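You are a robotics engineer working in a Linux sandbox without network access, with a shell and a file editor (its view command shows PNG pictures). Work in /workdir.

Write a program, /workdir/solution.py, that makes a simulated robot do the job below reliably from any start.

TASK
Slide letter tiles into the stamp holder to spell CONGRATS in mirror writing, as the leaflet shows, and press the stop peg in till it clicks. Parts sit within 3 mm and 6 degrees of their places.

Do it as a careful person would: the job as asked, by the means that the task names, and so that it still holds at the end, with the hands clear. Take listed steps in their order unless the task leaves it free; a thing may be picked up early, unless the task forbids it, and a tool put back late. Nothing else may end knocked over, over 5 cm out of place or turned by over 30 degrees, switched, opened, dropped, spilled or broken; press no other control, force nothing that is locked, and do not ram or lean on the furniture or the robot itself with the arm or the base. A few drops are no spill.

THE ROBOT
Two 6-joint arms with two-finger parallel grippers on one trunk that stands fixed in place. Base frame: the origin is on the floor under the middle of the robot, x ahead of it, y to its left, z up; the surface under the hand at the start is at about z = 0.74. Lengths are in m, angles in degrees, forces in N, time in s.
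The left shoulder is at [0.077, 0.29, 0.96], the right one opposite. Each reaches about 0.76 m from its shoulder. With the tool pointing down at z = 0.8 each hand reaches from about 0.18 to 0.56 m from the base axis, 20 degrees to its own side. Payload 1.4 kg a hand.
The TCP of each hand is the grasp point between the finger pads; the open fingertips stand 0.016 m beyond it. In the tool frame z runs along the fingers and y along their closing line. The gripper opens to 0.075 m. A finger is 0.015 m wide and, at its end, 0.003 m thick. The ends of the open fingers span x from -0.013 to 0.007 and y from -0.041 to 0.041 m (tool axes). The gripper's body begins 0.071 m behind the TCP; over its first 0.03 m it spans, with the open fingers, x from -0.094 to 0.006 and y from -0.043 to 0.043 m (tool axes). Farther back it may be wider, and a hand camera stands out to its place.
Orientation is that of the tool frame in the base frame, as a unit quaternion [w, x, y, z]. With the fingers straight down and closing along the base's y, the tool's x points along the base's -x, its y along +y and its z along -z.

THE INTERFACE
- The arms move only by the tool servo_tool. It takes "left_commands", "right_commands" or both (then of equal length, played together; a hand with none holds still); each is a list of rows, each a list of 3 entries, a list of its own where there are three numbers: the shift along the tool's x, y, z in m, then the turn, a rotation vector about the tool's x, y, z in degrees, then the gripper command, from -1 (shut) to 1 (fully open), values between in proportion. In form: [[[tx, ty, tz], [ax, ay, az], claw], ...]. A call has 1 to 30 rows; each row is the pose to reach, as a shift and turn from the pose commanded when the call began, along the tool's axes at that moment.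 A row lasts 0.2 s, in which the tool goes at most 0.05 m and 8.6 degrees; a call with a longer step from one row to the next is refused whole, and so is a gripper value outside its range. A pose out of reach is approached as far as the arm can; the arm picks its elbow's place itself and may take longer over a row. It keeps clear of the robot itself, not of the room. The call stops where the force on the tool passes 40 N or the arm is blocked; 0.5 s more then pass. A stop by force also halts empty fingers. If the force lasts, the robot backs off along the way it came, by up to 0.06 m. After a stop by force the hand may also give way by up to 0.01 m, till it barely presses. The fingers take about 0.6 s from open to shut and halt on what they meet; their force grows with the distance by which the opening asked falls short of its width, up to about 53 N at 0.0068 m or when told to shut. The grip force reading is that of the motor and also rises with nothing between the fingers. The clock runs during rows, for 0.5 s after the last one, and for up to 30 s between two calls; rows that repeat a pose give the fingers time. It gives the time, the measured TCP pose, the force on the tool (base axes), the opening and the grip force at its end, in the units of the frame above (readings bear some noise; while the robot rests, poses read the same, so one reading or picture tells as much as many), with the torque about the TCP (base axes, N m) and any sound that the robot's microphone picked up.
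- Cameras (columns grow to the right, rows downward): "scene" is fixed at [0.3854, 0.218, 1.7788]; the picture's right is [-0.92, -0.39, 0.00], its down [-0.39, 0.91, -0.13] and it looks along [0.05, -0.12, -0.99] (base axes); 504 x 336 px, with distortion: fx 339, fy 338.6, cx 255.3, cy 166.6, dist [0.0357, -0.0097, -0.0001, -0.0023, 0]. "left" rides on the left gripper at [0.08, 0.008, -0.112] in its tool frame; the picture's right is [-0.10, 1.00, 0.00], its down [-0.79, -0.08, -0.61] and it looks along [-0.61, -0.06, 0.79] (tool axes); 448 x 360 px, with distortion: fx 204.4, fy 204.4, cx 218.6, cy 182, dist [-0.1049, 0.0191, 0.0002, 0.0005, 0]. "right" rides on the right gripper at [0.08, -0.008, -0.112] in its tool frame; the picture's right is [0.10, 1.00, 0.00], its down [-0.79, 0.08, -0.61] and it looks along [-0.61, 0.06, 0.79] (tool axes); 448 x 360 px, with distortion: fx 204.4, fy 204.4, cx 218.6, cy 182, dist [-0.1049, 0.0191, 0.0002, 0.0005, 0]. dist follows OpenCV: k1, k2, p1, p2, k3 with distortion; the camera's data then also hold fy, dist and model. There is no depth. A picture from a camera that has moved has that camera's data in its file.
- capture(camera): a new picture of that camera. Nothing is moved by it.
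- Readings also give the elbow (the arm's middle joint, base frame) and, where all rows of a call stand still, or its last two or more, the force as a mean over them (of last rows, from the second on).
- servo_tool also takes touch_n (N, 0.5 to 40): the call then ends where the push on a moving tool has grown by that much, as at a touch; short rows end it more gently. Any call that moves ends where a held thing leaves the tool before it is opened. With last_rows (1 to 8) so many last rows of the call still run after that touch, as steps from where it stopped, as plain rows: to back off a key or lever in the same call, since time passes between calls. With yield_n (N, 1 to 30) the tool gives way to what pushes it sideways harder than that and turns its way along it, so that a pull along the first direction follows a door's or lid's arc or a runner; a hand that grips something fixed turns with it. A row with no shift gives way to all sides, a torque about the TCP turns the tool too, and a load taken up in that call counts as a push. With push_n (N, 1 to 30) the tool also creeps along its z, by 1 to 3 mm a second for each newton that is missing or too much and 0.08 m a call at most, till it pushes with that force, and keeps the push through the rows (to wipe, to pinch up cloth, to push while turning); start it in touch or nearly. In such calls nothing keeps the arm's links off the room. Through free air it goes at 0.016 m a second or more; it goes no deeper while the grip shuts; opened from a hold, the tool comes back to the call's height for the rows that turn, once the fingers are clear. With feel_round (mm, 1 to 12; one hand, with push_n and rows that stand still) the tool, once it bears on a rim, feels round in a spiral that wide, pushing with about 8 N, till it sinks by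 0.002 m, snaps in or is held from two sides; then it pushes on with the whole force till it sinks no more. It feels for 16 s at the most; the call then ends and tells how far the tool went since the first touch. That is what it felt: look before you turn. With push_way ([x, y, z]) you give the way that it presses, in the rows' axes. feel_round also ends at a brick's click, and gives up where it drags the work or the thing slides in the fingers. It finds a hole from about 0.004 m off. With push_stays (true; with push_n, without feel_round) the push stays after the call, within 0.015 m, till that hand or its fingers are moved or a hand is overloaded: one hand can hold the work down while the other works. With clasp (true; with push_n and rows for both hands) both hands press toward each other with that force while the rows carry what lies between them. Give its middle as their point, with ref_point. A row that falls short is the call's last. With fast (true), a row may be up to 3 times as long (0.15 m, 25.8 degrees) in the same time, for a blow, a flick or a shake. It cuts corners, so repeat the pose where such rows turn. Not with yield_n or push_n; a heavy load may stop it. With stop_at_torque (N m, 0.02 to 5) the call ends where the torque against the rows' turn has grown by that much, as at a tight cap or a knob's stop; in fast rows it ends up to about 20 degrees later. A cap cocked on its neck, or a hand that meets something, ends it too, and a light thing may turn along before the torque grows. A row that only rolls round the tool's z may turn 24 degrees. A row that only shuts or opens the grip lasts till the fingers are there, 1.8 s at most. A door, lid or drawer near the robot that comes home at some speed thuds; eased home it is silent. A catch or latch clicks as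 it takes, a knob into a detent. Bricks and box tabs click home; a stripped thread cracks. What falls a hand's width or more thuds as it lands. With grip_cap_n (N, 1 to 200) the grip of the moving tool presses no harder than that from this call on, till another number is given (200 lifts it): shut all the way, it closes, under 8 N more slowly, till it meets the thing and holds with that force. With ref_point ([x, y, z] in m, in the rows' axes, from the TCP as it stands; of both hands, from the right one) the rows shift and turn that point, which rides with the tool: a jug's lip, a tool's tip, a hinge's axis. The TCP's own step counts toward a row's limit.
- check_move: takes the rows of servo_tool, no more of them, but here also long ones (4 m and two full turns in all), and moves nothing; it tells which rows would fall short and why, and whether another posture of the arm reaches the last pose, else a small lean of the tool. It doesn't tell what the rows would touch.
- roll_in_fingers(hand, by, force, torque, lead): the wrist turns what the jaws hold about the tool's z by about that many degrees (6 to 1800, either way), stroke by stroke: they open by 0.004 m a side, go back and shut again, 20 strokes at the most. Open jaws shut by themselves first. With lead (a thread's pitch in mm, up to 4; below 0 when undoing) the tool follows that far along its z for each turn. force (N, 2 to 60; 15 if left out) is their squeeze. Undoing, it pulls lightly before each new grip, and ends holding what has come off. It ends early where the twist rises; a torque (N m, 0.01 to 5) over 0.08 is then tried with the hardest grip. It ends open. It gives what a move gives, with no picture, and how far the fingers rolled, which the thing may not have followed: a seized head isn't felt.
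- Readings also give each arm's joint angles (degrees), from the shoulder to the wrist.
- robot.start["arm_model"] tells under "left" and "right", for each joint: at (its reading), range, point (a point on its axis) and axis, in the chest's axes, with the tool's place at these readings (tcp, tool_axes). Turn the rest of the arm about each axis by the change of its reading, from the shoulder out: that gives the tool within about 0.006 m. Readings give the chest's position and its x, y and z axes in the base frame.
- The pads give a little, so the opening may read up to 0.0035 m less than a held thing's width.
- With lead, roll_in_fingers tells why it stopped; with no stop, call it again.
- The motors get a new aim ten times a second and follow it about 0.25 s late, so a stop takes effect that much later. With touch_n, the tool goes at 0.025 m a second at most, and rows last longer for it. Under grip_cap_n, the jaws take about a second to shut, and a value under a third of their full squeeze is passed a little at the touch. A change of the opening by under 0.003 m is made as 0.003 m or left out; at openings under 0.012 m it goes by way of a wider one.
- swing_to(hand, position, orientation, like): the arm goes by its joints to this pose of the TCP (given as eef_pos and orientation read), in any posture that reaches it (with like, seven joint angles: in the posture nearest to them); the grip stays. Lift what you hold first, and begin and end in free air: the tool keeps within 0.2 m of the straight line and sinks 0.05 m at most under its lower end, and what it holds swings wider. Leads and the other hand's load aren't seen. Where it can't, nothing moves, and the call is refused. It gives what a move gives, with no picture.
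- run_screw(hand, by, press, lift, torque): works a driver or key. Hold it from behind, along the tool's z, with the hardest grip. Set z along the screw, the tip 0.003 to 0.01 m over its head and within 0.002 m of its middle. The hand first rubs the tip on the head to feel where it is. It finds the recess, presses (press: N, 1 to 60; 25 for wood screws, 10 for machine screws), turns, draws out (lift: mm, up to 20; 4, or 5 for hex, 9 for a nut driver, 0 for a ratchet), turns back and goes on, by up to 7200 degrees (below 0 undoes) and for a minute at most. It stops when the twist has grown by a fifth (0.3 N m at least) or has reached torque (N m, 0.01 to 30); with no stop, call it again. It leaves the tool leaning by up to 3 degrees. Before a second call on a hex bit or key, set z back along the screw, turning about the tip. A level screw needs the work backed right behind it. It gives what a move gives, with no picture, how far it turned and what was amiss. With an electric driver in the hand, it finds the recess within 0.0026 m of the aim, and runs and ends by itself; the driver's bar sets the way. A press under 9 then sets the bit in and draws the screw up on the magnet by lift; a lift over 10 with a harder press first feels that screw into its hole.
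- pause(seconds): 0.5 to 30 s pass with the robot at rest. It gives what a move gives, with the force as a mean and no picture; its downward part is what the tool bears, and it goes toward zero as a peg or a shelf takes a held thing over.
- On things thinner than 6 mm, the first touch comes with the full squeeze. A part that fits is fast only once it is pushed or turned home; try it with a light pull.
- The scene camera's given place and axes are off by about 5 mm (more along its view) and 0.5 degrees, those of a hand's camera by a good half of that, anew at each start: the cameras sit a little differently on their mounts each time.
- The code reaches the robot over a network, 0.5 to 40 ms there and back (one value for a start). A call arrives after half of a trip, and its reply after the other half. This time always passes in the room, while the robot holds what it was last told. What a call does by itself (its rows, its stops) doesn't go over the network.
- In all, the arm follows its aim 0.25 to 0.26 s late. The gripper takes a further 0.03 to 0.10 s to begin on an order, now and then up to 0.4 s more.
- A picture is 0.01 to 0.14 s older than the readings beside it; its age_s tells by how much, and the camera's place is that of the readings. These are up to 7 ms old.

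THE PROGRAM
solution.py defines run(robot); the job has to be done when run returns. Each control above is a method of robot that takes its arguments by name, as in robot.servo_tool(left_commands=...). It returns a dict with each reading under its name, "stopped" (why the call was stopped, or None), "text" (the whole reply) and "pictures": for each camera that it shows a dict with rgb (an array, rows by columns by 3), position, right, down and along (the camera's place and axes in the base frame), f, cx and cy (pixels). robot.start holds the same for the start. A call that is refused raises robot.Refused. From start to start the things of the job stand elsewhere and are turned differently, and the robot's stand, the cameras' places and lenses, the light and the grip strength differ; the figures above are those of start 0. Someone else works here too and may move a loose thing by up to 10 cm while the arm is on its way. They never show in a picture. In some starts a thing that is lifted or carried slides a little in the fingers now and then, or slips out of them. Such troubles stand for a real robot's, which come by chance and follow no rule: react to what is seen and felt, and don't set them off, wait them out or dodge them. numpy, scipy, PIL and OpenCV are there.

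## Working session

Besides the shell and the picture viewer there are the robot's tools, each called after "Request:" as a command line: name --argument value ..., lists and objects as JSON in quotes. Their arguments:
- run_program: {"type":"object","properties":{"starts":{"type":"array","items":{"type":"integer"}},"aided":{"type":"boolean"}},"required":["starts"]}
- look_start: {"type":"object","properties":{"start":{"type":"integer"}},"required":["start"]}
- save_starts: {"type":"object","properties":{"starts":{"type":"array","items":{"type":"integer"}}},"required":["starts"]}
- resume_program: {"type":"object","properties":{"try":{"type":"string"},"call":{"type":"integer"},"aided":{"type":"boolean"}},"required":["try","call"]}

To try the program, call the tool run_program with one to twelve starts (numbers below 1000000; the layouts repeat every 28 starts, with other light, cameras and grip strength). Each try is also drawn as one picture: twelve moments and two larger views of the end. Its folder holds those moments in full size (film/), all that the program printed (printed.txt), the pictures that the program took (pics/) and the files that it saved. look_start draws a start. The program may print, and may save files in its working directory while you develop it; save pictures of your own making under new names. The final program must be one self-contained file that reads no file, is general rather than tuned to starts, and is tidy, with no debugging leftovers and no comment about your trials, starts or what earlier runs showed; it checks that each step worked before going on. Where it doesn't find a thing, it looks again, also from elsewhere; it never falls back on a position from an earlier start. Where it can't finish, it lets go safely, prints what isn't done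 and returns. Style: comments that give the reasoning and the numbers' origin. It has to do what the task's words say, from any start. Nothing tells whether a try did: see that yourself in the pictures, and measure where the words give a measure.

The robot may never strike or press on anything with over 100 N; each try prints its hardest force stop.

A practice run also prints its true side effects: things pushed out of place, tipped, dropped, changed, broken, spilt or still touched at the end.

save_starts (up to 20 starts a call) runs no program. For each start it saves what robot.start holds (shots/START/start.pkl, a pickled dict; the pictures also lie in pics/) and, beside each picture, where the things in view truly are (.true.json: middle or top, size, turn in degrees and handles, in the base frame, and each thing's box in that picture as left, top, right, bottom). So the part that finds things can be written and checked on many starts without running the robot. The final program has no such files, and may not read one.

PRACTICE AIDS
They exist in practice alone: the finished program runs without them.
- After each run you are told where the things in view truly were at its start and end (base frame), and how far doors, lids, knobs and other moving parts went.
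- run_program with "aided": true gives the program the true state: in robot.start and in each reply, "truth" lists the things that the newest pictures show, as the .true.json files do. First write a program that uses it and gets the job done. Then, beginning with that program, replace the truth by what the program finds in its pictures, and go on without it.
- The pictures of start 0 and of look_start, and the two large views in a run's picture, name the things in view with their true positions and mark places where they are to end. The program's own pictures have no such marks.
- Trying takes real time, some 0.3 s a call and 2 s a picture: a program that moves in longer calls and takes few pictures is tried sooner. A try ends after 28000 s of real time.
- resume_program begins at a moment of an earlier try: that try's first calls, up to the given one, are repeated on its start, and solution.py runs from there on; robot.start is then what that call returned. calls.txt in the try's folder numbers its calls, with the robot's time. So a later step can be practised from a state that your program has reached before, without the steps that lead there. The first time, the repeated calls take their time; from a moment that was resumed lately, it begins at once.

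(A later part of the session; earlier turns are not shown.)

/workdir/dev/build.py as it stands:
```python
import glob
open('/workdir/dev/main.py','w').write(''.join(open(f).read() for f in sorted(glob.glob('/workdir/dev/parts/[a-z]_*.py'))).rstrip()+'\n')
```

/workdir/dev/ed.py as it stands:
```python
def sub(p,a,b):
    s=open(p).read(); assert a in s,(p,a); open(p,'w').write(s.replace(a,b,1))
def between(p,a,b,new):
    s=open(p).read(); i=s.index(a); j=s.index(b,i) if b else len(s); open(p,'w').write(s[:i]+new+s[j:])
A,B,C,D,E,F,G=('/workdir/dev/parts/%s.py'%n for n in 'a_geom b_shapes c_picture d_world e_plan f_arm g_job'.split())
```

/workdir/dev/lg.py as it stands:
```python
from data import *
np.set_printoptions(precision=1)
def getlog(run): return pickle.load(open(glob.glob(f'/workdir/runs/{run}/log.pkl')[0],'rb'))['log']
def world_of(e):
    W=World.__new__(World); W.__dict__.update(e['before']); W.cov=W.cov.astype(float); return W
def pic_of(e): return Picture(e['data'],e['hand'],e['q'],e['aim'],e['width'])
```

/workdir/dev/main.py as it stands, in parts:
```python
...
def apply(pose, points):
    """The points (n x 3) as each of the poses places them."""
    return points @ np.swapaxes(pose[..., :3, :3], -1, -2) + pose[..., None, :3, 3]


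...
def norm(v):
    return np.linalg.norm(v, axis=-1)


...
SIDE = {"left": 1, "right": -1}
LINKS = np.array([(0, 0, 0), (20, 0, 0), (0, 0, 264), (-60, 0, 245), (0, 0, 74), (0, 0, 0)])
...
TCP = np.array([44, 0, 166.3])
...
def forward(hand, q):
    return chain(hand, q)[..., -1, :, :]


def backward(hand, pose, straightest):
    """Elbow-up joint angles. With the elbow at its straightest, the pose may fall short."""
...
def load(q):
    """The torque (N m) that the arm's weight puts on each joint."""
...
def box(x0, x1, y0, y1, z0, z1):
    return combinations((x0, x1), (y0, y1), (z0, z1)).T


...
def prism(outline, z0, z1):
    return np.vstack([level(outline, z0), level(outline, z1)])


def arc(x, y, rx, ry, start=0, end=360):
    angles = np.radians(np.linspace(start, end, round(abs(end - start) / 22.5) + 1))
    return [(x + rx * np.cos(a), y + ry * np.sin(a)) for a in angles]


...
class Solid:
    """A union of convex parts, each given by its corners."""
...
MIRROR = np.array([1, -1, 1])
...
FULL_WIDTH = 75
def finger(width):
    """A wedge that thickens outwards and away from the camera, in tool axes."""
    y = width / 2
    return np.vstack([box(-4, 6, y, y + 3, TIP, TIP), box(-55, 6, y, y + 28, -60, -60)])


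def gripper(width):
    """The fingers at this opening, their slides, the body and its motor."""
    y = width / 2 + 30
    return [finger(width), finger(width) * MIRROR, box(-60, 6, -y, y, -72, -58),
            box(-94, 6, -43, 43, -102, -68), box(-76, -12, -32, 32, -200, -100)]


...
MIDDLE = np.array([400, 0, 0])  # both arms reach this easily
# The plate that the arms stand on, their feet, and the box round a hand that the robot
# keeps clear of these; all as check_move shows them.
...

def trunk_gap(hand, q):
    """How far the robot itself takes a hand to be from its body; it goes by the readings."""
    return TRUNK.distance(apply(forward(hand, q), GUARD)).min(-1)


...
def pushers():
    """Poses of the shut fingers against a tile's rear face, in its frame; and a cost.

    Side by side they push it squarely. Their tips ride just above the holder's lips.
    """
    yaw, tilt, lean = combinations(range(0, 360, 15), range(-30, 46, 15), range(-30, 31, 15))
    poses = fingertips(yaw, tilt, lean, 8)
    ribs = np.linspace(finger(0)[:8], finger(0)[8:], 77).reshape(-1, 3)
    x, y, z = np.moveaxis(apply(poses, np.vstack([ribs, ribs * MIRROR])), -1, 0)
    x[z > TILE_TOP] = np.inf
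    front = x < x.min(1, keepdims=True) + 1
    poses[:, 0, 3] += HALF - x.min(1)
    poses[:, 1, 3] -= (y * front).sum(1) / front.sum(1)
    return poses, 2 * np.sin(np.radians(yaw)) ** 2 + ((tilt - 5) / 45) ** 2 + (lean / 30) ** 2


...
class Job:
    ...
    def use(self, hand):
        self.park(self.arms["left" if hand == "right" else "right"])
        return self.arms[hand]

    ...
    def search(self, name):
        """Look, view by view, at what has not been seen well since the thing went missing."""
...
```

Request:
run_program --starts '[18]' --aided true

```text
start 18: the program ran to its end; ended at 29 s after 904 calls; force stops 0; side effects: none; picture: runs/020_start18/film.png
truly, at the start (base frame, m): stamp holder middle [0.41, 0.071, 0.751], turned -121.0 degrees; letter s tile middle [0.66, 0.102, 0.752], turned -164.0 degrees; letter t tile middle [0.355, -0.107, 0.752], turned 30.0 degrees; letter a tile middle [0.477, -0.084, 0.752], turned -100.0 degrees; letter r tile middle [0.601, -0.05, 0.752], turned 24.0 degrees; letter g tile middle [0.178, -0.203, 0.752], turned 159.0 degrees; letter n tile middle [0.407, -0.059, 0.752], turned 130.0 degrees; letter o tile middle [0.606, 0.266, 0.752], turned -91.0 degrees; letter c tile middle [0.708, 0.134, 0.752], turned 42.0 degrees; teal stop peg middle [0.229, -0.16, 0.761], turned 112.0 degrees; letter y tile middle [0.403, -0.17, 0.752], turned -119.0 degrees; peg block middle [0.229, -0.16, 0.747], turned -158.0 degrees; letter e tile middle [0.587, 0.113, 0.752], turned -144.0 degrees; red velvet bar middle [0.187, -0.364, 0.753], turned -126.0 degrees
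truly, at the end (base frame, m): stamp holder middle [0.41, 0.071, 0.751], turned -121.0 degrees; letter s tile middle [0.66, 0.102, 0.752], turned -164.0 degrees; letter t tile middle [0.355, -0.107, 0.752], turned 30.0 degrees; letter a tile middle [0.477, -0.084, 0.752], turned -100.0 degrees; letter r tile middle [0.601, -0.05, 0.752], turned 24.0 degrees; letter g tile middle [0.178, -0.203, 0.752], turned 159.0 degrees; letter n tile middle [0.407, -0.059, 0.752], turned 130.0 degrees; letter o tile middle [0.606, 0.266, 0.752], turned -91.0 degrees; letter c tile middle [0.708, 0.134, 0.752], turned 42.0 degrees; teal stop peg middle [0.229, -0.16, 0.761], turned 112.0 degrees; red velvet bar middle [0.187, -0.364, 0.753], turned -126.0 degrees; peg block middle [0.229, -0.16, 0.747], turned -158.0 degrees; letter y tile middle [0.403, -0.17, 0.752], turned -119.0 degrees
```

```bash
cd /workdir/dev && cat > t22.py <<'EOF'
from lg import *
import re
D=pickle.load(open('../runs/020_start18/log.pkl','rb'))
def parse(d):
    t=d['r']['text']; m=re.search(r'rows? (\d+)',t); m2=re.findall(r'row (\d+): ([^;)]*)[^)]*short by ([\d.]+) m',t)
    return m,m2
if __name__=='__main__':
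    for d in D[:8]: print(d['h'],np.array(d['a']),len(d['P']),trunk_gap(d['h'],d['q']).round(),d['r']['text'][:400],'\n')
    print(D[0]['r'].keys())
EOF
python t22.py
```

```text
right [200.3  41.6  -5.3  58.   41.5] 23 [ 27.  17.   7.  -3. -13. -17. -17. -17. -17. -17. -17. -17. -17. -17. -17. -17. -17. -17. -17. -17. -17. -17. -18.] right hand would fall short: row 12, 13, 14, 15, 16, 17, 18, 19, 20, 21, 22, 23, 24, 25, 26, 27, 28 (row 12: the arm would meet the robot's body; short by 0.011 m and 0.0 degrees; no clear posture reaches the last pose from here) 

left [   8.7   86.5 -126.7   41.1   16.5] 23 [ 67.  57.  47.  41.  41.  41.  41.  41.  32.  22.  12.   2.  -8. -18. -18. -18. -18. -18. -18. -18. -18. -18. -18.] left hand would fall short: row 17, 18, 19, 20, 21, 22, 23, 24, 25, 26, 27, 28 (row 17: the arm would meet the robot's body; short by 0.01 m and 0.0 degrees; no clear posture reaches the last pose from here) 

right [-349.8   93.4 -120.8   -5.6  -16.5] 23 [ 69.  59.  49.  39.  29.  29.  29.  29.  29.  29.  29.  29.  29.  29.  24.  15.   6.  -3. -11. -19. -26. -31. -32.] right hand would fall short: row 17, 18, 19, 20, 21, 22, 23, 24, 25, 26, 27, 28 (row 17: the arm would meet the robot's body; short by 0.004 m and 0.0 degrees; no clear posture reaches the last pose from here) 

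left [132.   58.3  31.1  43.2  20.4] 11 [ 32.  26.  22.  12.   2.  -7.  -7.  -7.  -7.  -8. -13.] left hand would fall short: row 11, 12, 13, 14, 15, 16 (row 11: the arm would meet the robot's body; short by 0.01 m and 0.0 degrees; no clear posture reaches the last pose from here; it does with the tool turned by [-28.0, 6.0, -9.0] degrees about the base axes) 

right [ 61.4 107.3  98.9  38.1  23.3] 23 [124. 114. 104.  96.  96.  86.  76.  66.  56.  46.  36.  35.  35.  35.  35.  35.  35.  30.  20.  10.  -0. -10. -12.] right hand would fall short: row 18, 19, 20, 21, 22, 23, 24, 25, 26, 27, 28 (row 18: the arm would meet the robot's body; short by 0.005 m and 0.0 degrees; no clear posture reaches the last pose from here) 

left [334.2  80.5   0.1 -36.9  -1. ] 23 [153. 143. 133. 123. 113. 104.  94.  84.  74.  71.  71.  71.  71.  65.  55.  45.  35.  26.  16.   6.  -4. -14. -23.] left hand would fall short: row 3, 4, 5, 6, 22, 23, 24, 25, 26, 27, 28 (row 3: joint 4 at its end (1 is at the shoulder); short by 0.03 m and 11.0 degrees; no clear posture reaches the last pose from here) 

left [  4.9  89.6 -73.8  35.7   2.3] 23 [ 70.  60.  54.  44.  39.  30.  20.  14.   4.  -1.  -7. -17. -17. -17. -17. -17. -17. -17. -17. -17. -17. -17. -17.] left hand would fall short: row 17, 18, 19, 20, 21, 22, 23, 24, 25, 26, 27, 28 (row 17: the arm would meet the robot's body; short by 0.011 m and 0.0 degrees; no clear posture reaches the last pose from here) 

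left [154.9  64.5 -68.8  -3.5  39.7] 23 [ 32.  22.  12.   2.  -8. -15. -15. -15. -15. -21. -21. -21. -21. -21. -21. -21. -21. -21. -21. -21. -21. -21. -21.] left hand would fall short: row 15, 16, 17, 18, 19, 20, 21, 22, 23, 24, 25, 26, 27, 28 (row 15: the arm would meet the robot's body; short by 0.011 m and 0.0 degrees; no clear posture reaches the last pose from here) 

dict_keys(['stopped', 'text', 'right hand would fall short', 'truth'])
```

View /workdir/runs/019_start18/film.png

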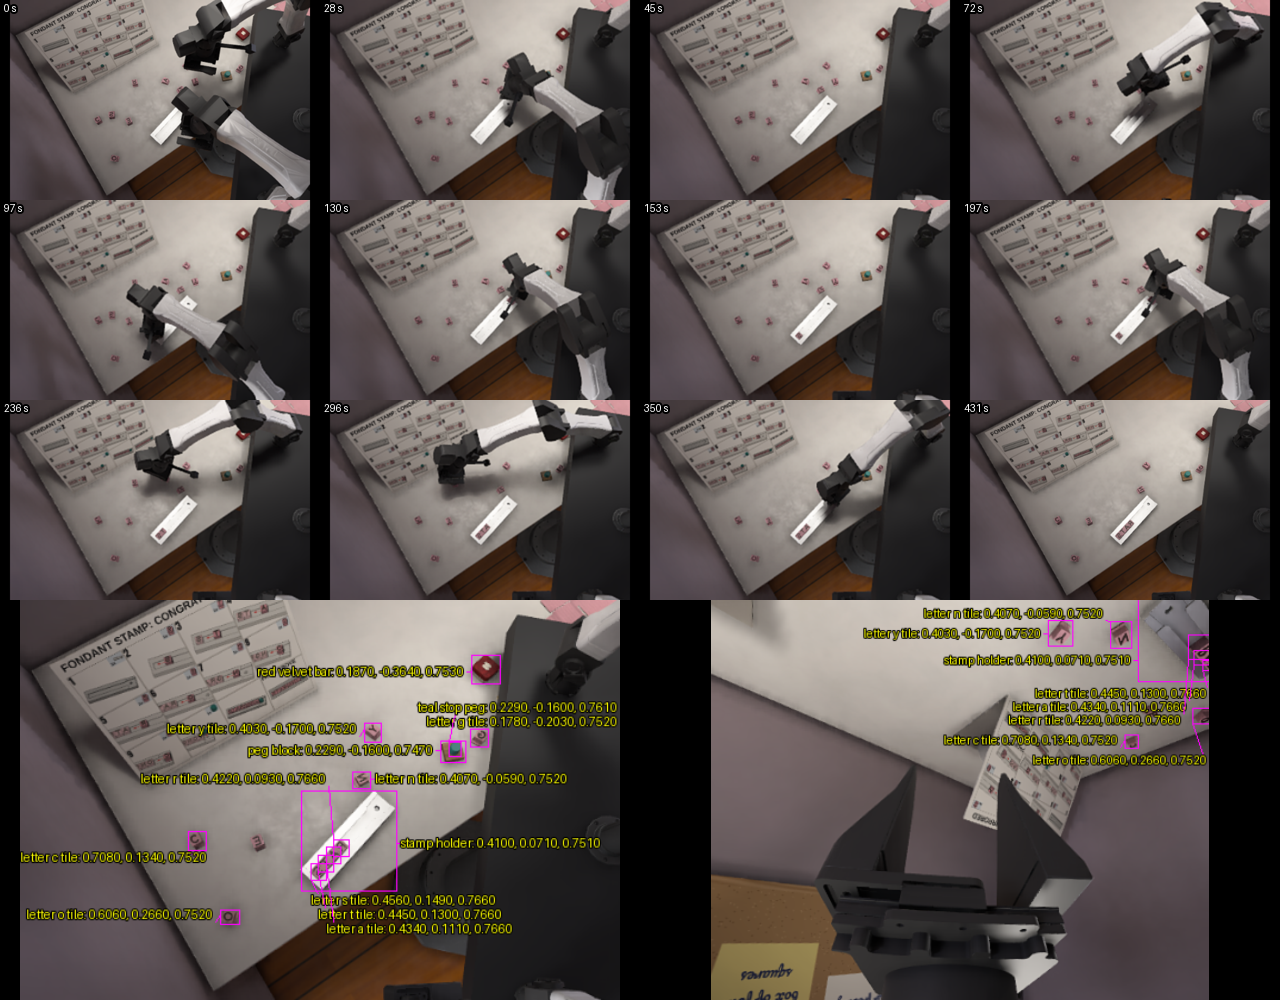

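```bash
cd /workdir/dev && cat > t23.py <<'EOF'
from t22 import *
import cv2
free=[];edge=[];why={}
for d in D:
    t=d['r']['text']; m=re.search(r'\(row (\d+): ([^;]*); short by ([\d.]+) m and ([\d.]+)',t)
    if not m: free+=[(d['h'],q) for q in d['q']]; why['ok']=why.get('ok',0)+1; continue
    k=int(m[1])-6; why[m[2]]=why.get(m[2],0)+1
    if k<=0: continue
    free+=[(d['h'],q) for q in d['q'][:k]]
    if 'body' in m[2]: edge.append((d['h'],d['q'][k-1],d['q'][k],float(m[3])))
FP=np.array([forward(h,q) for h,q in free]); E0=np.array([forward(h,a) for h,a,b,s in edge]); E1=np.array([forward(h,b) for h,a,b,s in edge])
if __name__=='__main__':
    print(why,len(free),len(edge),np.unique([e[3] for e in edge],return_counts=True))
    g=np.moveaxis(np.mgrid[-150:150:6,-120:120:6,-300:50:6],0,-1)+0.; pts=g.reshape(-1,3); keep=np.ones(len(pts),bool)
    for P in FP:
        i=np.flatnonzero(keep); w=pts[i]@P[:3,:3].T+P[:3,3]
        keep[i[(w[:,0]<160)&(w[:,2]>100)&(w[:,2]<142)]]=False
    K=keep.reshape(g.shape[:3])
    ims=[]
    for iz in range(8,58,2):
        im=cv2.resize(K[:,:,iz].astype(np.uint8)*200,None,fx=5,fy=5,interpolation=cv2.INTER_NEAREST); cv2.putText(im,str(g[0,0,iz,2]),(2,12),0,0.4,255); im[125,:]=100; im[:,100]=100; im[-1]=255; im[:,-1]=255; ims.append(im)
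    ims+=[ims[0]*0]*(-len(ims)%7)
    cv2.imwrite('m.png',np.vstack([np.hstack(ims[i:i+7]) for i in range(0,len(ims),7)]))
EOF
python t23.py
```

```text
{"the arm would meet the robot's body": 747, 'joint 4 at its end (1 is at the shoulder)': 90, 'joint 6 at its end (1 is at the shoulder)': 10, 'ok': 50, 'the arm would meet the other arm': 2, "the arm can't take that pose from this posture": 1} 6999 735 (array([0., 0., 0., 0., 0., 0., 0., 0., 0., 0.]), array([100,  84,  91,  50,  43,  75, 101,  78,  69,  44]))
```

View /workdir/dev/m.png

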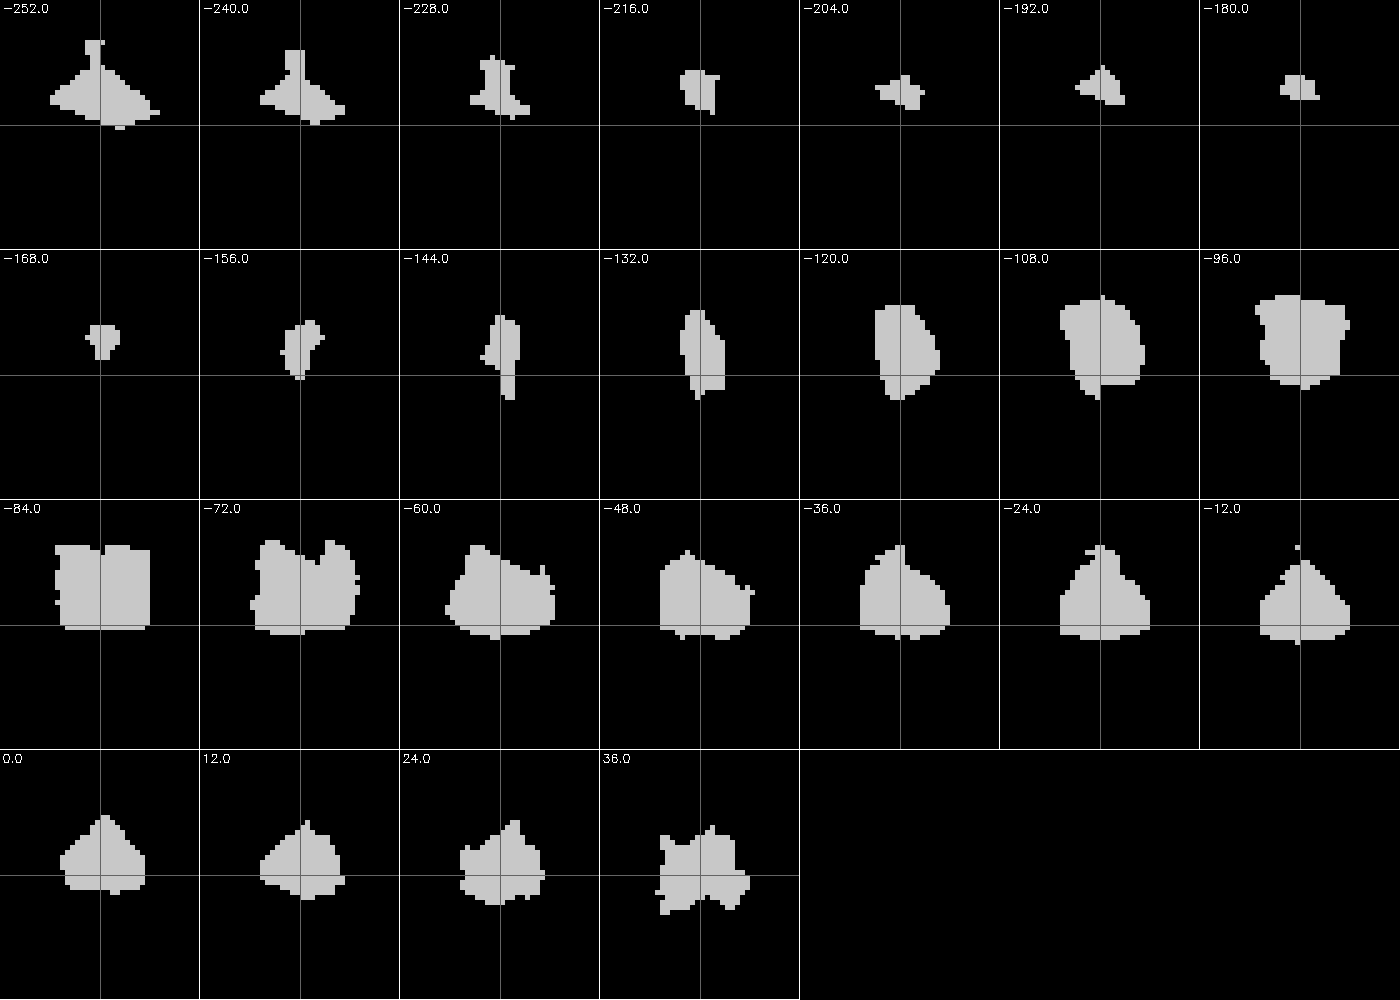

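```bash
cd /workdir/dev && cat > t24.py <<'EOF'
from t23 import *
from scipy.optimize import least_squares
S=np.array([e[3] for e in edge])*1000
EB=E1.copy(); EB[:,0,3]+=S
def boxdist(p,lo,hi):
    d=np.maximum(lo-p,p-hi); return norm(np.maximum(d,0))+np.minimum(d.max(-1),0)
def edges_of(c,n=8):
    h=ConvexHull(c); pr={tuple(sorted((s[i],s[j]))) for s in h.simplices for i in range(3) for j in range(i)}
    return np.unique(np.vstack([np.linspace(c[a],c[b],n) for a,b in pr]).round(3),axis=0)
if __name__=='__main__':
  for w in (0,38,75):
    parts=gripper(w); pts=np.vstack([edges_of(p) for p in parts]); lab=np.concatenate([[i]*len(edges_of(p)) for i,p in enumerate(parts)])
    Wp=apply(EB,pts)
    def gap(v,Wp): return boxdist(Wp,np.array([-300,-v[3],v[1]]),np.array([v[0],v[3],v[2]]))
    r=least_squares(lambda v:gap(v,Wp).min(1)-v[4],[150,100,130,480,10],loss='cauchy',f_scale=3)
    print(w,r.x,np.percentile(r.fun,[1,10,25,50,75,90,99]))
    k=gap(r.x,Wp).argmin(1)
    for i in range(5): m=lab[k]==i; print('   ',i,m.sum(),np.percentile(r.fun[m],[5,25,50,75,95]) if m.any() else '')
EOF
python t24.py
```

```text
0 [ 366.5 -427.1  326.2  639.4 -186.4] [-30.  -18.9  -8.9   0.5   8.6  36.7  67.8]
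    0 71 [-23.7 -10.    0.6   7.   17.6]
    1 58 [-19.7  -9.5  -1.4   7.9  16.6]
    2 36 [-9.2 -1.   3.5  8.2 15.2]
    3 428 [-20.8  -8.7  -0.9   3.9  35.9]
    4 142 [-27.6 -16.6  19.7  41.5  61.4]
38 [ 574.5 -954.8  526.4  842.4 -398.9] [-24.4 -12.7  -5.8   0.7   7.   42.8  73.5]
    0 116 [-15.9  -5.5  -0.6   3.4   9. ]
    1 92 [-14.   -6.    0.4   3.   14.1]
    2 196 [-7.3 -2.5  0.4  3.  15.2]
    3 201 [-17.4 -10.1  -1.5   7.8  54.6]
    4 130 [-19.2  -5.6  30.   50.9  68.7]
75 [ 762.  -483.6  765.9 1004.4 -530.8] [-0.2 -0.2 -0.1 -0.1  0.1  0.4  9.8]
    0 56 [-0.2 -0.1 -0.1 -0.   0.2]
    1 67 [-0.2 -0.1 -0.1 -0.   0.2]
    2 133 [-0.2 -0.1 -0.1  0.   0.5]
    3 215 [-0.2 -0.1 -0.1  0.1  0.6]
    4 264 [-0.2 -0.1 -0.   0.2  1.3]
```

```bash
cd /workdir/dev && cat > t25.py <<'EOF'
from t24 import *
import matplotlib; matplotlib.use('Agg'); import matplotlib.pyplot as plt
fig,ax=plt.subplots(2,3,figsize=(18,12))
for j,w in enumerate((0,38,75)):
    parts=gripper(w); pts=np.vstack([edges_of(p,12) for p in parts])
    Wp=apply(EB,pts).reshape(-1,3)
    ax[0,j].plot(Wp[:,0],Wp[:,2],',',alpha=.3); ax[0,j].set_xlim(0,260); ax[0,j].set_ylim(0,260); ax[0,j].grid()
    m=(Wp[:,2]>100)&(Wp[:,2]<140); ax[1,j].plot(Wp[m,1],Wp[m,0],',',alpha=.5); ax[1,j].set_ylim(0,260)
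plt.tight_layout(); plt.savefig('m.png',dpi=80)
EOF
python t25.py
```

```text
Traceback (most recent call last):
  File "/workdir/dev/t25.py", line 2, in <module>
    import matplotlib; matplotlib.use('Agg'); import matplotlib.pyplot as plt
    ^^^^^^^^^^^^^^^^^
ModuleNotFoundError: No module named 'matplotlib'
```

View /workdir/dev/m.png

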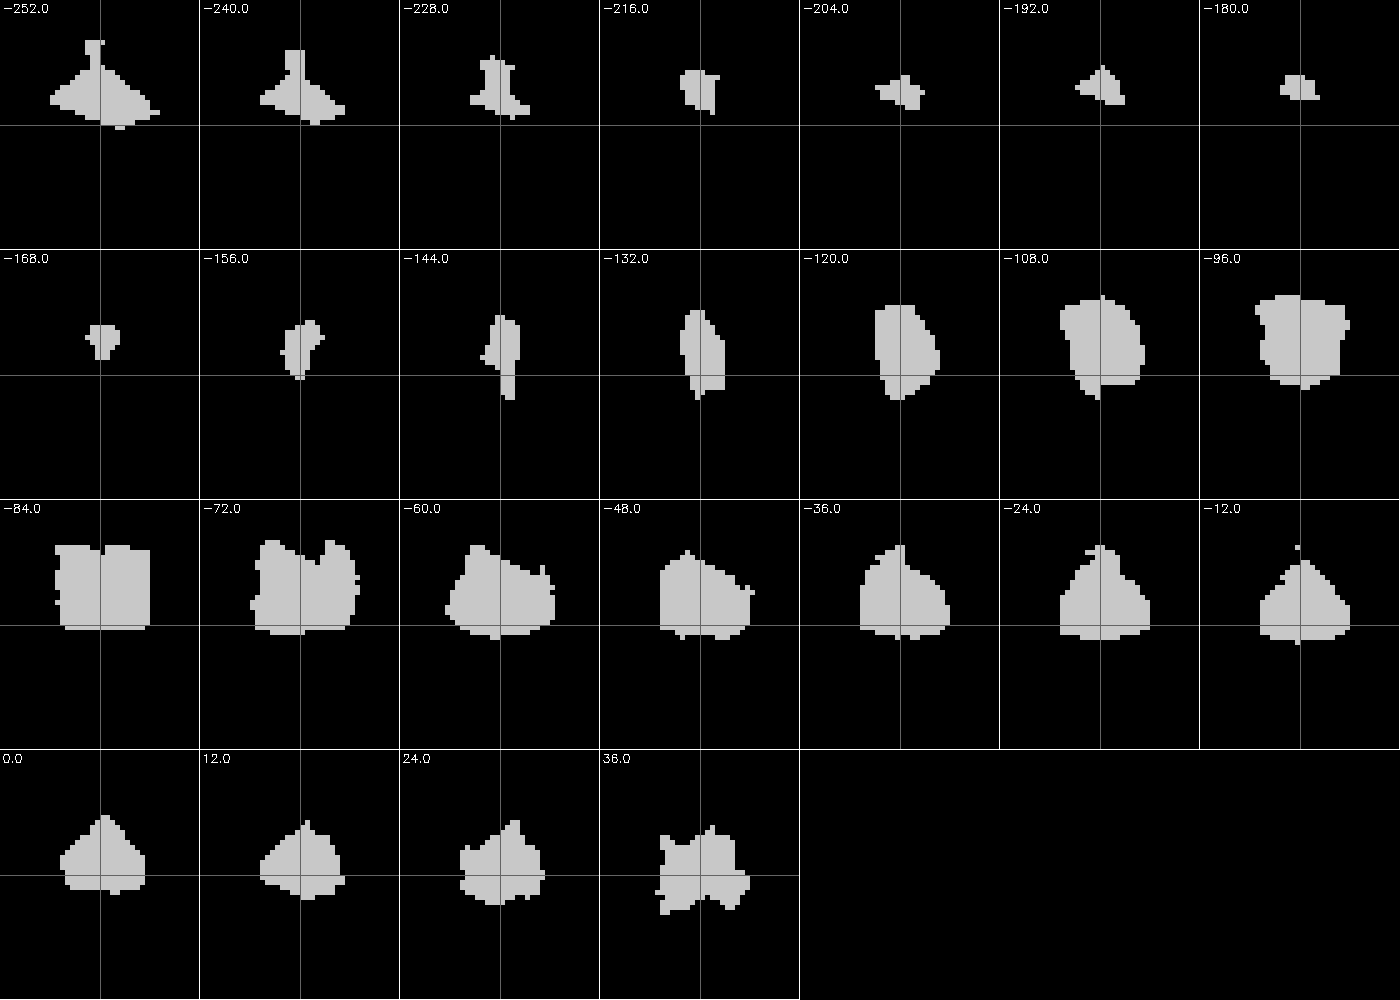

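```bash
cd /workdir/dev && cat > t25.py <<'EOF'
from t24 import *
ims=[]
for j,w in enumerate((0,38,75)):
    parts=gripper(w); pts=np.vstack([edges_of(p,20) for p in parts])
    Wp=apply(EB,pts).reshape(-1,3)
    H=np.histogram2d(Wp[:,2],Wp[:,0],bins=(150,150),range=((0,300),(0,300)))[0]
    im=cv2.resize(np.clip(np.sqrt(H)*30,0,255).astype(np.uint8)[::-1],None,fx=4,fy=4,interpolation=cv2.INTER_NEAREST); im[::100]=120; im[:,::100]=120
    m=(Wp[:,2]>100)&(Wp[:,2]<140)
    H=np.histogram2d(Wp[m,0],Wp[m,1],bins=(75,150),range=((0,300),(-500,500)))[0]
    im2=cv2.resize(np.clip(np.sqrt(H)*30,0,255).astype(np.uint8)[::-1],None,fx=4,fy=4,interpolation=cv2.INTER_NEAREST); im2[::50]=120
    ims.append(np.vstack([im,im2]))
cv2.imwrite('m.png',np.hstack(ims))
EOF
python t25.py
```

```text
(no output)
```

View /workdir/dev/m.png

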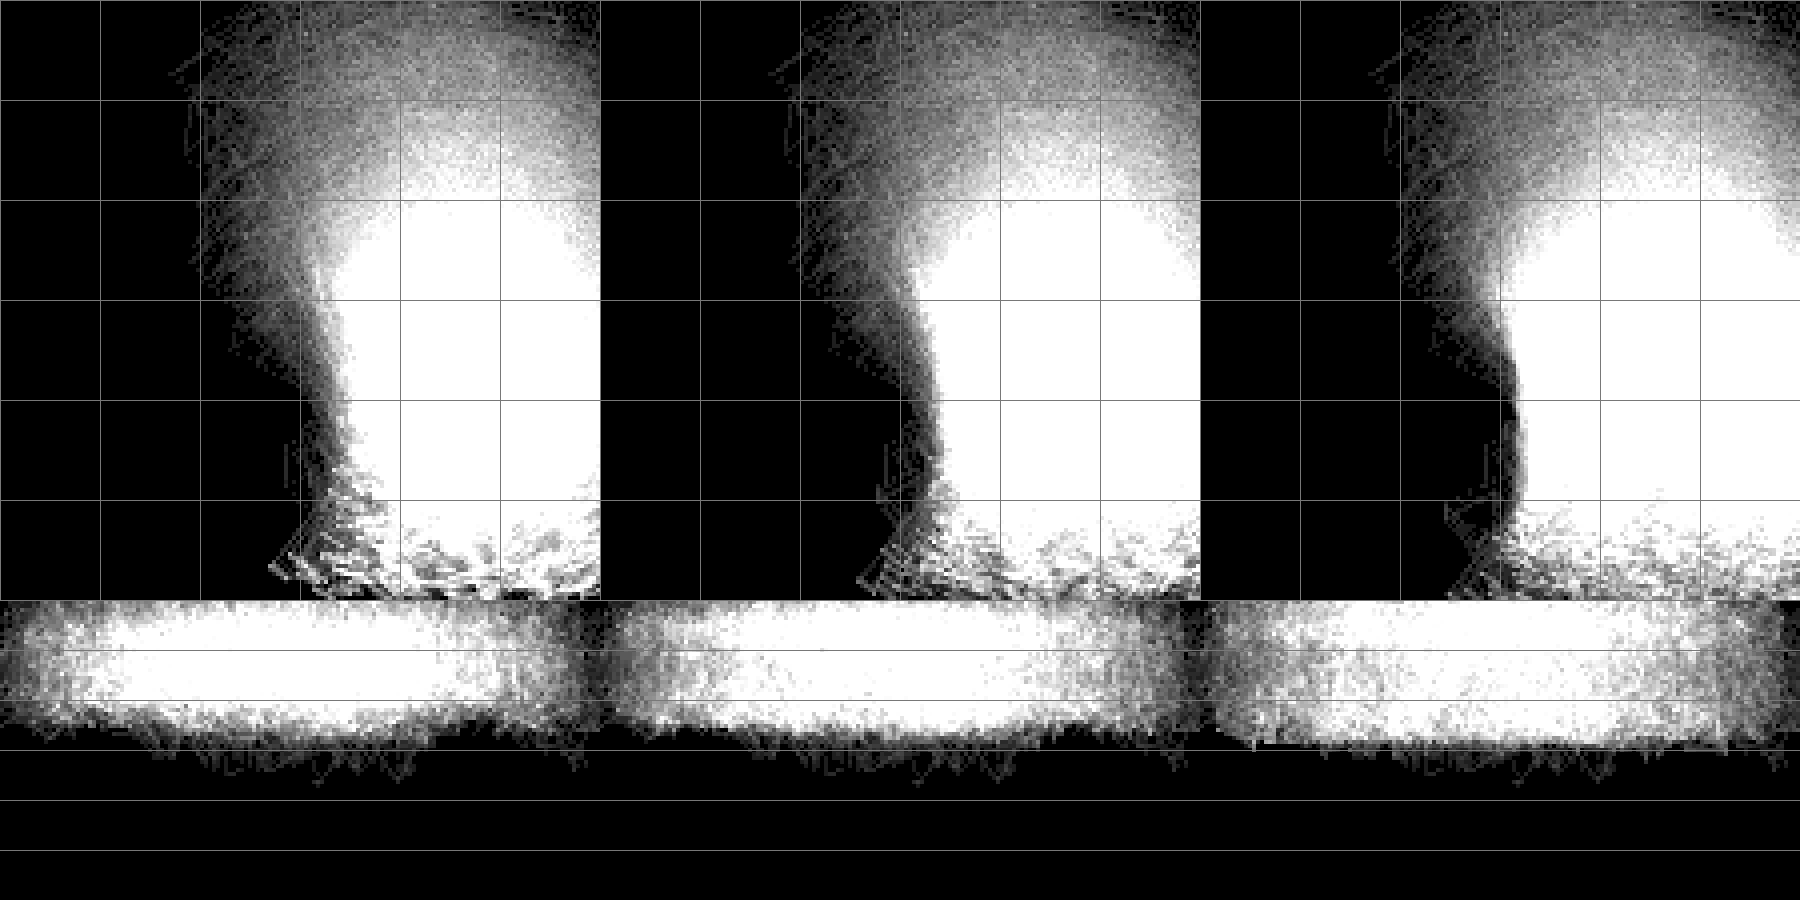

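```bash
cd /workdir/dev && cat > t26.py <<'EOF'
from t24 import *
def model(w):
    parts=gripper(w); return np.vstack([edges_of(p) for p in parts]),np.concatenate([[i]*len(edges_of(p)) for i,p in enumerate(parts)])
def gap(v,Wp): return boxdist(Wp,np.array([-300,-v[3],v[1]]),np.array([v[0],v[3],v[2]]))
if __name__=='__main__':
  pts,lab=model(75); Wp=apply(EB,pts)
  for mg in (3,10,20):
    r=least_squares(lambda v:gap(v,Wp).min(1)-mg,[150,60,110,480],loss='cauchy',f_scale=2)
    print(mg,r.x,r.cost,np.percentile(r.fun,[1,10,25,50,75,90,99]))
    k=gap(r.x,Wp).argmin(1)
    for i in range(5): m=lab[k]==i; print('   ',i,m.sum(),np.percentile(r.fun[m],[5,25,50,75,95]) if m.any() else '')
    for h,q in (('right',[23.3,25.3,130.3,50.9,-10.8,18.3]),('right',[23.5,25.3,130.3,50.6,-10.8,18.4]),('right',[22.4,25.8,130,46.7,-10.7,17.9]),('left',[-62.1,50.1,73.6,50.9,21.4,-80.])):
        print('     ',[round(gap(r.x,apply(forward(h,np.array(q)),model(w)[0])).min()-mg,1) for w in (0,54,75)])
  for i in np.argsort(-r.fun)[:25]:
      print(edge[i][0],round(r.fun[i]),EB[i,:3,3],edge[i][2],pts[k[i]],Wp[i,k[i]])
EOF
python t26.py
```

```text
3 [161.2  57.1 114.5 494. ] 3582.829316937459 [-10.   -5.1  -2.2   0.8  12.6  61.5  93.4]
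    0 126 [-1.5 -0.   0.9  1.8 23.8]
    1 112 [-1.5 -0.1  0.7  1.5 30.5]
    2 287 [-6.2 -3.9 -1.2  8.4 59.5]
    3 136 [-7.3 -0.5 12.6 73.7 94. ]
    4 74 [-9.6 -5.9 24.8 52.2 81.4]
      [np.float64(-0.3), np.float64(-1.3), np.float64(-1.7)]
      [np.float64(0.3), np.float64(-0.8), np.float64(-1.2)]
      [np.float64(19.0), np.float64(17.7), np.float64(17.2)]
      [np.float64(16.5), np.float64(8.1), np.float64(4.8)]
10 [154.1  58.9 111.2 998.1] 3619.668584746527 [-11.1  -5.2  -2.2   0.9  12.9  61.8  94. ]
    0 123 [-1.3  0.   0.8  2.  24.6]
    1 107 [-1.3  0.3  0.9  1.6 31.5]
    2 297 [-6.2 -3.6 -1.3  8.4 58.5]
    3 135 [-8.3 -0.1 13.5 72.6 94.6]
    4 73 [-11.1  -7.5  20.5  52.9  83.6]
      [np.float64(-0.1), np.float64(-1.2), np.float64(-1.6)]
      [np.float64(0.6), np.float64(-0.5), np.float64(-1.0)]
      [np.float64(19.2), np.float64(17.9), np.float64(17.4)]
      [np.float64(16.7), np.float64(8.2), np.float64(4.9)]
20 [144.2  61.6 107.2 494.5] 3636.2341873612995 [-13.5  -5.3  -2.    0.9  13.   61.8  94.5]
    0 121 [-1.3 -0.   0.9  2.2 24.9]
    1 103 [-1.3  0.2  1.   1.7 32.3]
    2 302 [-6.3 -3.4 -1.2  8.3 58.6]
    3 133 [-8.7 -0.5 13.4 73.1 94.9]
    4 76 [-14.4  -7.5  21.3  53.6  82.4]
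      [np.float64(0.1), np.float64(-1.0), np.float64(-1.5)]
      [np.float64(0.8), np.float64(-0.3), np.float64(-0.8)]
      [np.float64(19.3), np.float64(18.0), np.float64(17.6)]
      [np.float64(16.5), np.float64(8.1), np.float64(4.8)]
right 99 [ 305.5 -397.3   36.2] [-17.5   7.2 153.   -4.3   3.1 -17.9] [   6.   -30.7 -102. ] [ 260.7 -410.   132.2]
left 98 [288.7 214.4  37.8] [  4.5  17.2 149.5   2.5  37.   -3.8] [   6.   43. -102.] [262.1 307.9  91.1]
right 98 [ 305.1 -391.9   67.8] [  5.    8.3 155.   -9.2  42.8   1. ] [   6.   -30.7 -102. ] [ 253.6 -349.3  150.9]
left 97 [313.5 364.2  54.7] [  2.2   0.3 159.8 -11.8 -17.1   7.8] [   6.    -6.1 -102. ] [258.7 326.9 132.7]
right 96 [312.6 -47.4  63.5] [ 38.   14.4 150.  -28.1  -5.3  46.3] [   6.   -30.7 -102. ] [ 259.3 -122.2  117.7]
right 95 [ 302.  -149.    36.1] [ 30.7  12.7 144.4   1.2   3.2  24.8] [   6.   43. -102.] [ 256.5 -121.2  133.3]
left 95 [290.  -24.9  50.3] [-43.3  26.4 136.7 -21.4  17.3 -56.5] [   6.   43. -102.] [259.2  70.2  98.1]
left 95 [ 280.  -278.6   57. ] [-64.1  59.5  69.3  10.5   7.  -64.4] [   6.     6.1 -102. ] [ 257.  -209.2  128.7]
right 94 [315.7 158.8  52.6] [ 62.9  41.4 101.3  -0.5  16.8  57.2] [   6.    30.7 -102. ] [253.5 147.6 138.6]
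right 93 [ 292.2 -382.8   18.7] [-26.4  17.4 142.8  11.6 -16.  -31. ] [   6.   43. -102.] [ 256.3 -360.2  121.1]
left 92 [322.9 -82.8  80.8] [-62.6  29.  113.2   5.7 -28.7 -62.2] [   6.   43. -102.] [251.4 -23.1 140.9]
left 92 [ 323.5 -187.6   77.8] [-68.8  47.9  81.7  18.5 -34.2 -59.2] [   6.    -6.1 -102. ] [ 249.1 -173.2  146.6]
right 92 [308.9 152.6  15.2] [63.7 54.1 78.4 30.1 19.4 68.8] [   6.  -43. -102.] [255.9 100.6  97.5]
left 91 [320.3 158.7  91.2] [-52.   19.4 128.8  28.7 -52.3 -44.3] [ -12.   -32.  -171.4] [222.2  49.5 186.1]
right 91 [315.2 156.6  72.2] [ 60.3  36.6 115.8 -24.1   9.4  55.7] [ -12.  -32. -200.] [226.2  10.7 181.7]
left 90 [ 316.4 -173.4   56.7] [-67.7  72.6  32.3  70.7 -32.4 -78. ] [   6.   43. -102.] [ 249.3 -146.9  140.8]
left 90 [315.5 -94.9  96. ] [-64.   28.4 110.8   4.6 -26.3 -40.4] [   6.  -43. -102.] [ 234.1 -106.1  170.4]
right 89 [287.8 -79.   21.2] [ 33.8  21.7 142.3  -5.6 -10.9  49.5] [   6.  -43. -102.] [ 253.7 -152.7   96.7]
left 89 [ 299.5 -222.5   27. ] [-61.5  52.6  93.   -7.1   0.  -80.1] [ -12.    32.  -185.7] [245.5 -86.7 146.6]
right 88 [ 299.9 -293.2   46.7] [ 12.1   5.4 150.5   6.8  20.6  22.5] [  6.  -67.5 -72. ] [ 251.3 -335.3  121.8]
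right 87 [ 321.4 -179.1   54.9] [ 27.9   2.4 161.1 -22.9  11.5  29. ] [   6.  -43. -102.] [ 250.  -232.3  121. ]
right 87 [317.5 177.6  43.2] [64.4 44.8 98.9 -3.5 18.6 59. ] [ -12.   -32.  -185.7] [229.1  71.  171.6]
left 86 [300.6 163.3  90.5] [-36.9  -8.7 155.4  -1.2 -17.5 -27.9] [   6.  -43. -102.] [230.  129.3 168.9]
right 86 [ 272.1 -291.7   32.1] [ 27.   26.9 136.4  28.5  36.1  23.3] [   6.   43. -102.] [ 249.9 -197.6   86.3]
right 86 [322.7 264.2  87. ] [70.4 56.5 67.5 16.4 32.  72.1] [   6.  -43. -102.] [247.4 194.8 129.5]
```

```bash
cd /workdir/dev && cat > t27.py <<'EOF'
from t26 import *
sg=np.array([SIDE[e[0]] for e in edge])
def solidpts(u,w=75):
    cam=Rotation.from_rotvec([0,u[0],0]).apply(edges_of(box(-1,1,-1,1,-1,1),5)*u[1:4])+(u[4],0,u[5])
    y=w/2+u[6]
    parts=[edges_of(finger(w),6),edges_of(finger(w)*MIRROR,6),edges_of(box(-1,1,-1,1,-1,1),6)*((u[8]-u[7])/2,y,(u[10]-u[9])/2)+((u[8]+u[7])/2,0,(u[10]+u[9])/2),edges_of(box(-94,6,-43,43,-102,-68),6),edges_of(box(-1,1,-1,1,-1,1),6)*(u[11],u[11],50)+(-44,0,-150),cam]
    return np.vstack(parts),np.concatenate([[i]*len(p) for i,p in enumerate(parts)])
def res(v,ret=False):
    pts,lab=solidpts(v[3:]); g=gap([*v[:3],600],apply(EB,pts)); 
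    return (g.min(1)-5,lab[g.argmin(1)]) if ret else g.min(1)-5
v0=np.array([159,57,113,-0.65,17,26,17,88,-122,28,-60,6,-72,-58,28.])
r=least_squares(res,v0,loss='cauchy',f_scale=2,x_scale=[1,1,1,.02]+[1]*11,max_nfev=40)
np.set_printoptions(precision=2); print(r.x,r.cost,np.percentile(r.fun,[1,10,25,50,75,90,99]))
f,k=res(r.x,True)
for i in range(6): m=k==i; print('   ',i,m.sum(),np.percentile(f[m],[1,5,25,50,75,95,99]) if m.any() else '')
for i in np.argsort(-r.fun)[:12]: print(edge[i][0],round(r.fun[i]),EB[i,:3,3],edge[i][2],k[i])
for h,q in (('right',[23.3,25.3,130.3,50.9,-10.8,18.3]),('left',[-62.1,50.1,73.6,50.9,21.4,-80.])):
    print('     ',[round(gap([*r.x[:3],600],apply(forward(h,np.array(q)),solidpts(r.x[3:],w)[0])).min()-5,1) for w in (0,54,75)])
EOF
python t27.py
```

```text
[ 158.57   54.13  115.79   -0.69   11.6    -2.57   14.04   84.83 -119.82   25.2   -92.58    5.56  -69.59  -50.52   23.25] 1023.3907291533478 [-9.35 -2.04 -0.94  0.06  1.14  4.07 21.26]
    0 164 [-2.68 -2.05 -0.74  0.4   1.61  7.3  25.27]
    1 143 [-2.36 -1.96 -0.93  0.18  1.23  2.73 26.87]
    2 180 [-6.86 -2.38 -0.56  0.07  0.66  3.64  7.07]
    3 53 [-16.7  -11.43  -6.    -3.86  -1.29   0.98   1.42]
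    4 19 [-3.55 -2.47 -0.9   0.92  4.21  9.9  13.67]
    5 176 [-7.1  -1.85 -0.7   0.21  3.49 11.46 17.83]
left 32 [215.25 267.1   87.98] [ 10.72 -13.86 155.64  31.18  26.32  19.66] 1
right 32 [ 207.25 -290.39   54.  ] [  5.96   6.14 147.72  31.57   1.55  -1.06] 0
left 30 [236.75 212.48 106.95] [-33.76 -22.28 153.84  28.15  -5.92   1.42] 1
left 30 [242.62 353.99 102.56] [ 31.42 -27.61 159.83  23.33  18.69  11.52] 5
right 25 [ 202.92 -209.97   72.32] [ 13.74  -1.41 150.75  29.57 -18.74   3.38] 0
right 25 [ 222.49 -231.49  101.13] [ 32.29  -6.21 144.    39.88   9.45   4.27] 0
left 23 [212.56 192.   100.9 ] [-11.68 -22.33 159.73  23.39  29.71   8.29] 1
left 22 [211.78 309.9   90.41] [-16.08  -0.3  145.95  42.08 -15.64   4.6 ] 1
left 19 [209.26 322.    91.24] [-17.87 -17.87 157.62  35.31 -30.92 -34.65] 0
right 19 [ 219.54 -250.78   93.82] [-15.27 -12.79 157.08  31.52 -38.77 -30.24] 5
right 18 [ 209.23 -306.16   40.06] [ -2.33   1.55 155.44  20.83   0.    -0.41] 5
right 16 [ 267.9  -263.46   19.2 ] [-31.26  35.53 148.59   4.59 -47.32  20.88] 5
      [np.float64(0.3), np.float64(-0.7), np.float64(-1.1)]
      [np.float64(17.2), np.float64(8.7), np.float64(5.4)]
```

```bash
cd /workdir/dev && cp -r parts parts_019 && python - <<'EOF'
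from ed import *
between(E,"# The plate that the arms stand on","def trunk_gap",'''# The plate that the arms stand on, their feet, and the points of a hand that the robot
# keeps clear of these; fitted to what check_move allows.
TRUNK = Solid(box(-200, 163, -600, 600, 50, 120),
              *(prism(arc(60, y, 60, 60), 100, 300) for y in (-300, 300)))
GUARD = np.vstack([ribs(FULL_WIDTH, 4), box(-93, 6, -63, 63, -70, -50),
                   box(-68, -20, -24, 24, -200, -100), box(72, 98, -10, 10, -132, -108)])
WRIST, WRIST_BULK = np.array([-TCP, -TCP - LINKS[4]]), 75  # its two motors, in tool axes


''')
sub(E,'''    ribs = np.linspace(finger(0)[:8], finger(0)[8:], 77).reshape(-1, 3)
    x, y, z = np.moveaxis(apply(poses, np.vstack([ribs, ribs * MIRROR])), -1, 0)''','''    x, y, z = np.moveaxis(apply(poses, ribs(0, 77)), -1, 0)''')
sub(B,'''def gripper(width):''','''def ribs(width, count):
    """This many points along each long edge of both fingers."""
    points = np.linspace(*np.split(finger(width), 2), count).reshape(-1, 3)
    return np.unique(np.vstack([points, points * MIRROR]), axis=0)


def gripper(width):''')
EOF
python build.py; cat > t28.py <<'EOF'
from t24 import *
g=np.array([trunk_gap(e[0],backward(e[0],p,21)) for e,p in zip(edge,EB)]); print(np.percentile(g,[0,1,10,50,90,95,99,100]))
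m=np.array([e[2][2]<145 for e in edge]); print(np.percentile(g[m],[0,1,10,50,90,95,99,100]))
print(trunk_gap('right',np.array([23.3,25.3,130.3,50.9,-10.8,18.3])),trunk_gap('left',np.array([-62.1,50.1,73.6,50.9,21.4,-80.])))
EOF
python t28.py; python t9.py
```

```text
[-34.3 -11.4  -3.5   0.4   5.2   8.   16.6  27.9]
[-34.3  -7.2  -2.7   0.7   6.4   9.   19.3  27.9]
-0.5388363935885252 5.998673800291385
0 S via push 0.2 | T via | A 1 | R via | G 3 | N 1 | O via | C 3 push 0.2 | peg 2
1 S 2 push 0.5 | T 1 | A 2 | R 2 | G 2 | N 1 | O 2 | C 1 push 0.2 | peg 2
2 S 1 push 0.4 | T 1 | A 2 | R 1 | G via | N 1 | O 1 | C 2 push 0.1 | peg 2
3 S 3 push 0.4 | T 2 | A 2 | R 3 | G 2 | N 2 | O 2 | C 2 push 0.4 | peg 2
4 S 5 push 0.5 | T via | A 4 | R 1 | G 4 | N 1 | O 2 | C 1 push 0.1 | peg 2
5 S 5 push 0.5 | T 1 | A 1 | R 1 | G 2 | N 2 | O 2 | C 1 push 0.4 | peg 2
6 S FAR push 0.9 | T 2 | A 2 | R via | G 1 | N 1 | O 1 | C 2 push 0.1 | peg 2
7 S via NOSEAT push inf | T via NOSEAT | A via NOSEAT | R via NOSEAT | G via NOSEAT | N via NOSEAT | O via NOSEAT | C via NOSEAT push inf | peg via NOSEAT
8 S 2 push 0.5 | T 1 | A 1 | R 3 | G FAR | N 2 | O 2 | C 5 push 0.2 | peg 2
9 S 2 push 0.5 | T 1 | A via | R 2 | G 2 | N 5 | O 1 | C 1 push 0.1 | peg 2
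10 S via push 0.2 | T 1 | A 1 | R 5 | G via | N 1 | O 1 | C 1 push 0.2 | peg 2
11 S FAR push 0.4 | T 1 | A 1 | R 1 | G 2 | N 1 | O 2 | C 1 push 0.4 | peg 2
12 S 6 push 1.9 | T 2 | A via | R 3 | G 2 | N 2 | O 3 | C 4 push 0.7 | peg 3
13 S 5 push 0.5 | T via | A via | R via | G 2 | N 2 | O 1 | C via push 0.1 | peg 2
14 S 4 push 0.3 | T 2 | A 3 | R 1 | G 2 | N 1 | O 2 | C 1 push 0.2 | peg 2
15 S 3 push 0.5 | T 2 | A 1 | R 1 | G via | N 2 | O FAR | C 1 push 0.1 | peg 2
16 S FAR push 0.6 | T 2 | A 2 | R 2 | G via | N 2 | O 2 | C 3 push 0.1 | peg 2
17 S 3 push 0.5 | T 2 | A 2 | R 1 | G 2 | N 4 | O 1 | C 1 push 0.5 | peg 2
18 S 4 push 0.4 | T 1 | A 1 | R via | G FAR | N 1 | O 1 | C via push 0.1 | peg 2
19 S 3 push 0.5 | T 2 | A 1 | R 1 | G 1 | N 1 | O 1 | C 2 push 0.1 | peg 2
20 S FAR push 0.5 | T 2 | A 2 | R 2 | G 4 | N 1 | O 1 | C 1 push 0.2 | peg 2
21 S 3 push 0.5 | T 1 | A 1 | R FAR | G 2 | N 1 | O 1 | C FAR push 0.4 | peg 1
22 S via push 4.3 | T via | A via | R via | G via | N via | O 3 | C 2 push 4.3 | peg 3
23 S 2 push 0.4 | T 1 | A via | R 1 | G 3 | N 1 | O 3 | C 2 push 0.1 | peg 2
24 S 3 push 0.4 | T 1 | A 1 | R 2 | G 1 | N 3 | O 2 | C 1 push 0.1 | peg 2
25 S 3 push 0.5 | T 1 | A 2 | R 1 | G 1 | N 1 | O 2 | C 3 push 0.1 | peg 2
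26 S 2 push 0.3 | T 1 | A 1 | R 2 | G 2 | N 1 | O 3 | C 3 push 0.2 | peg 2
27 S 2 push 0.3 | T 1 | A 2 | R 2 | G 1 | N 1 | O 1 | C 3 push 0.1 | peg 2
```

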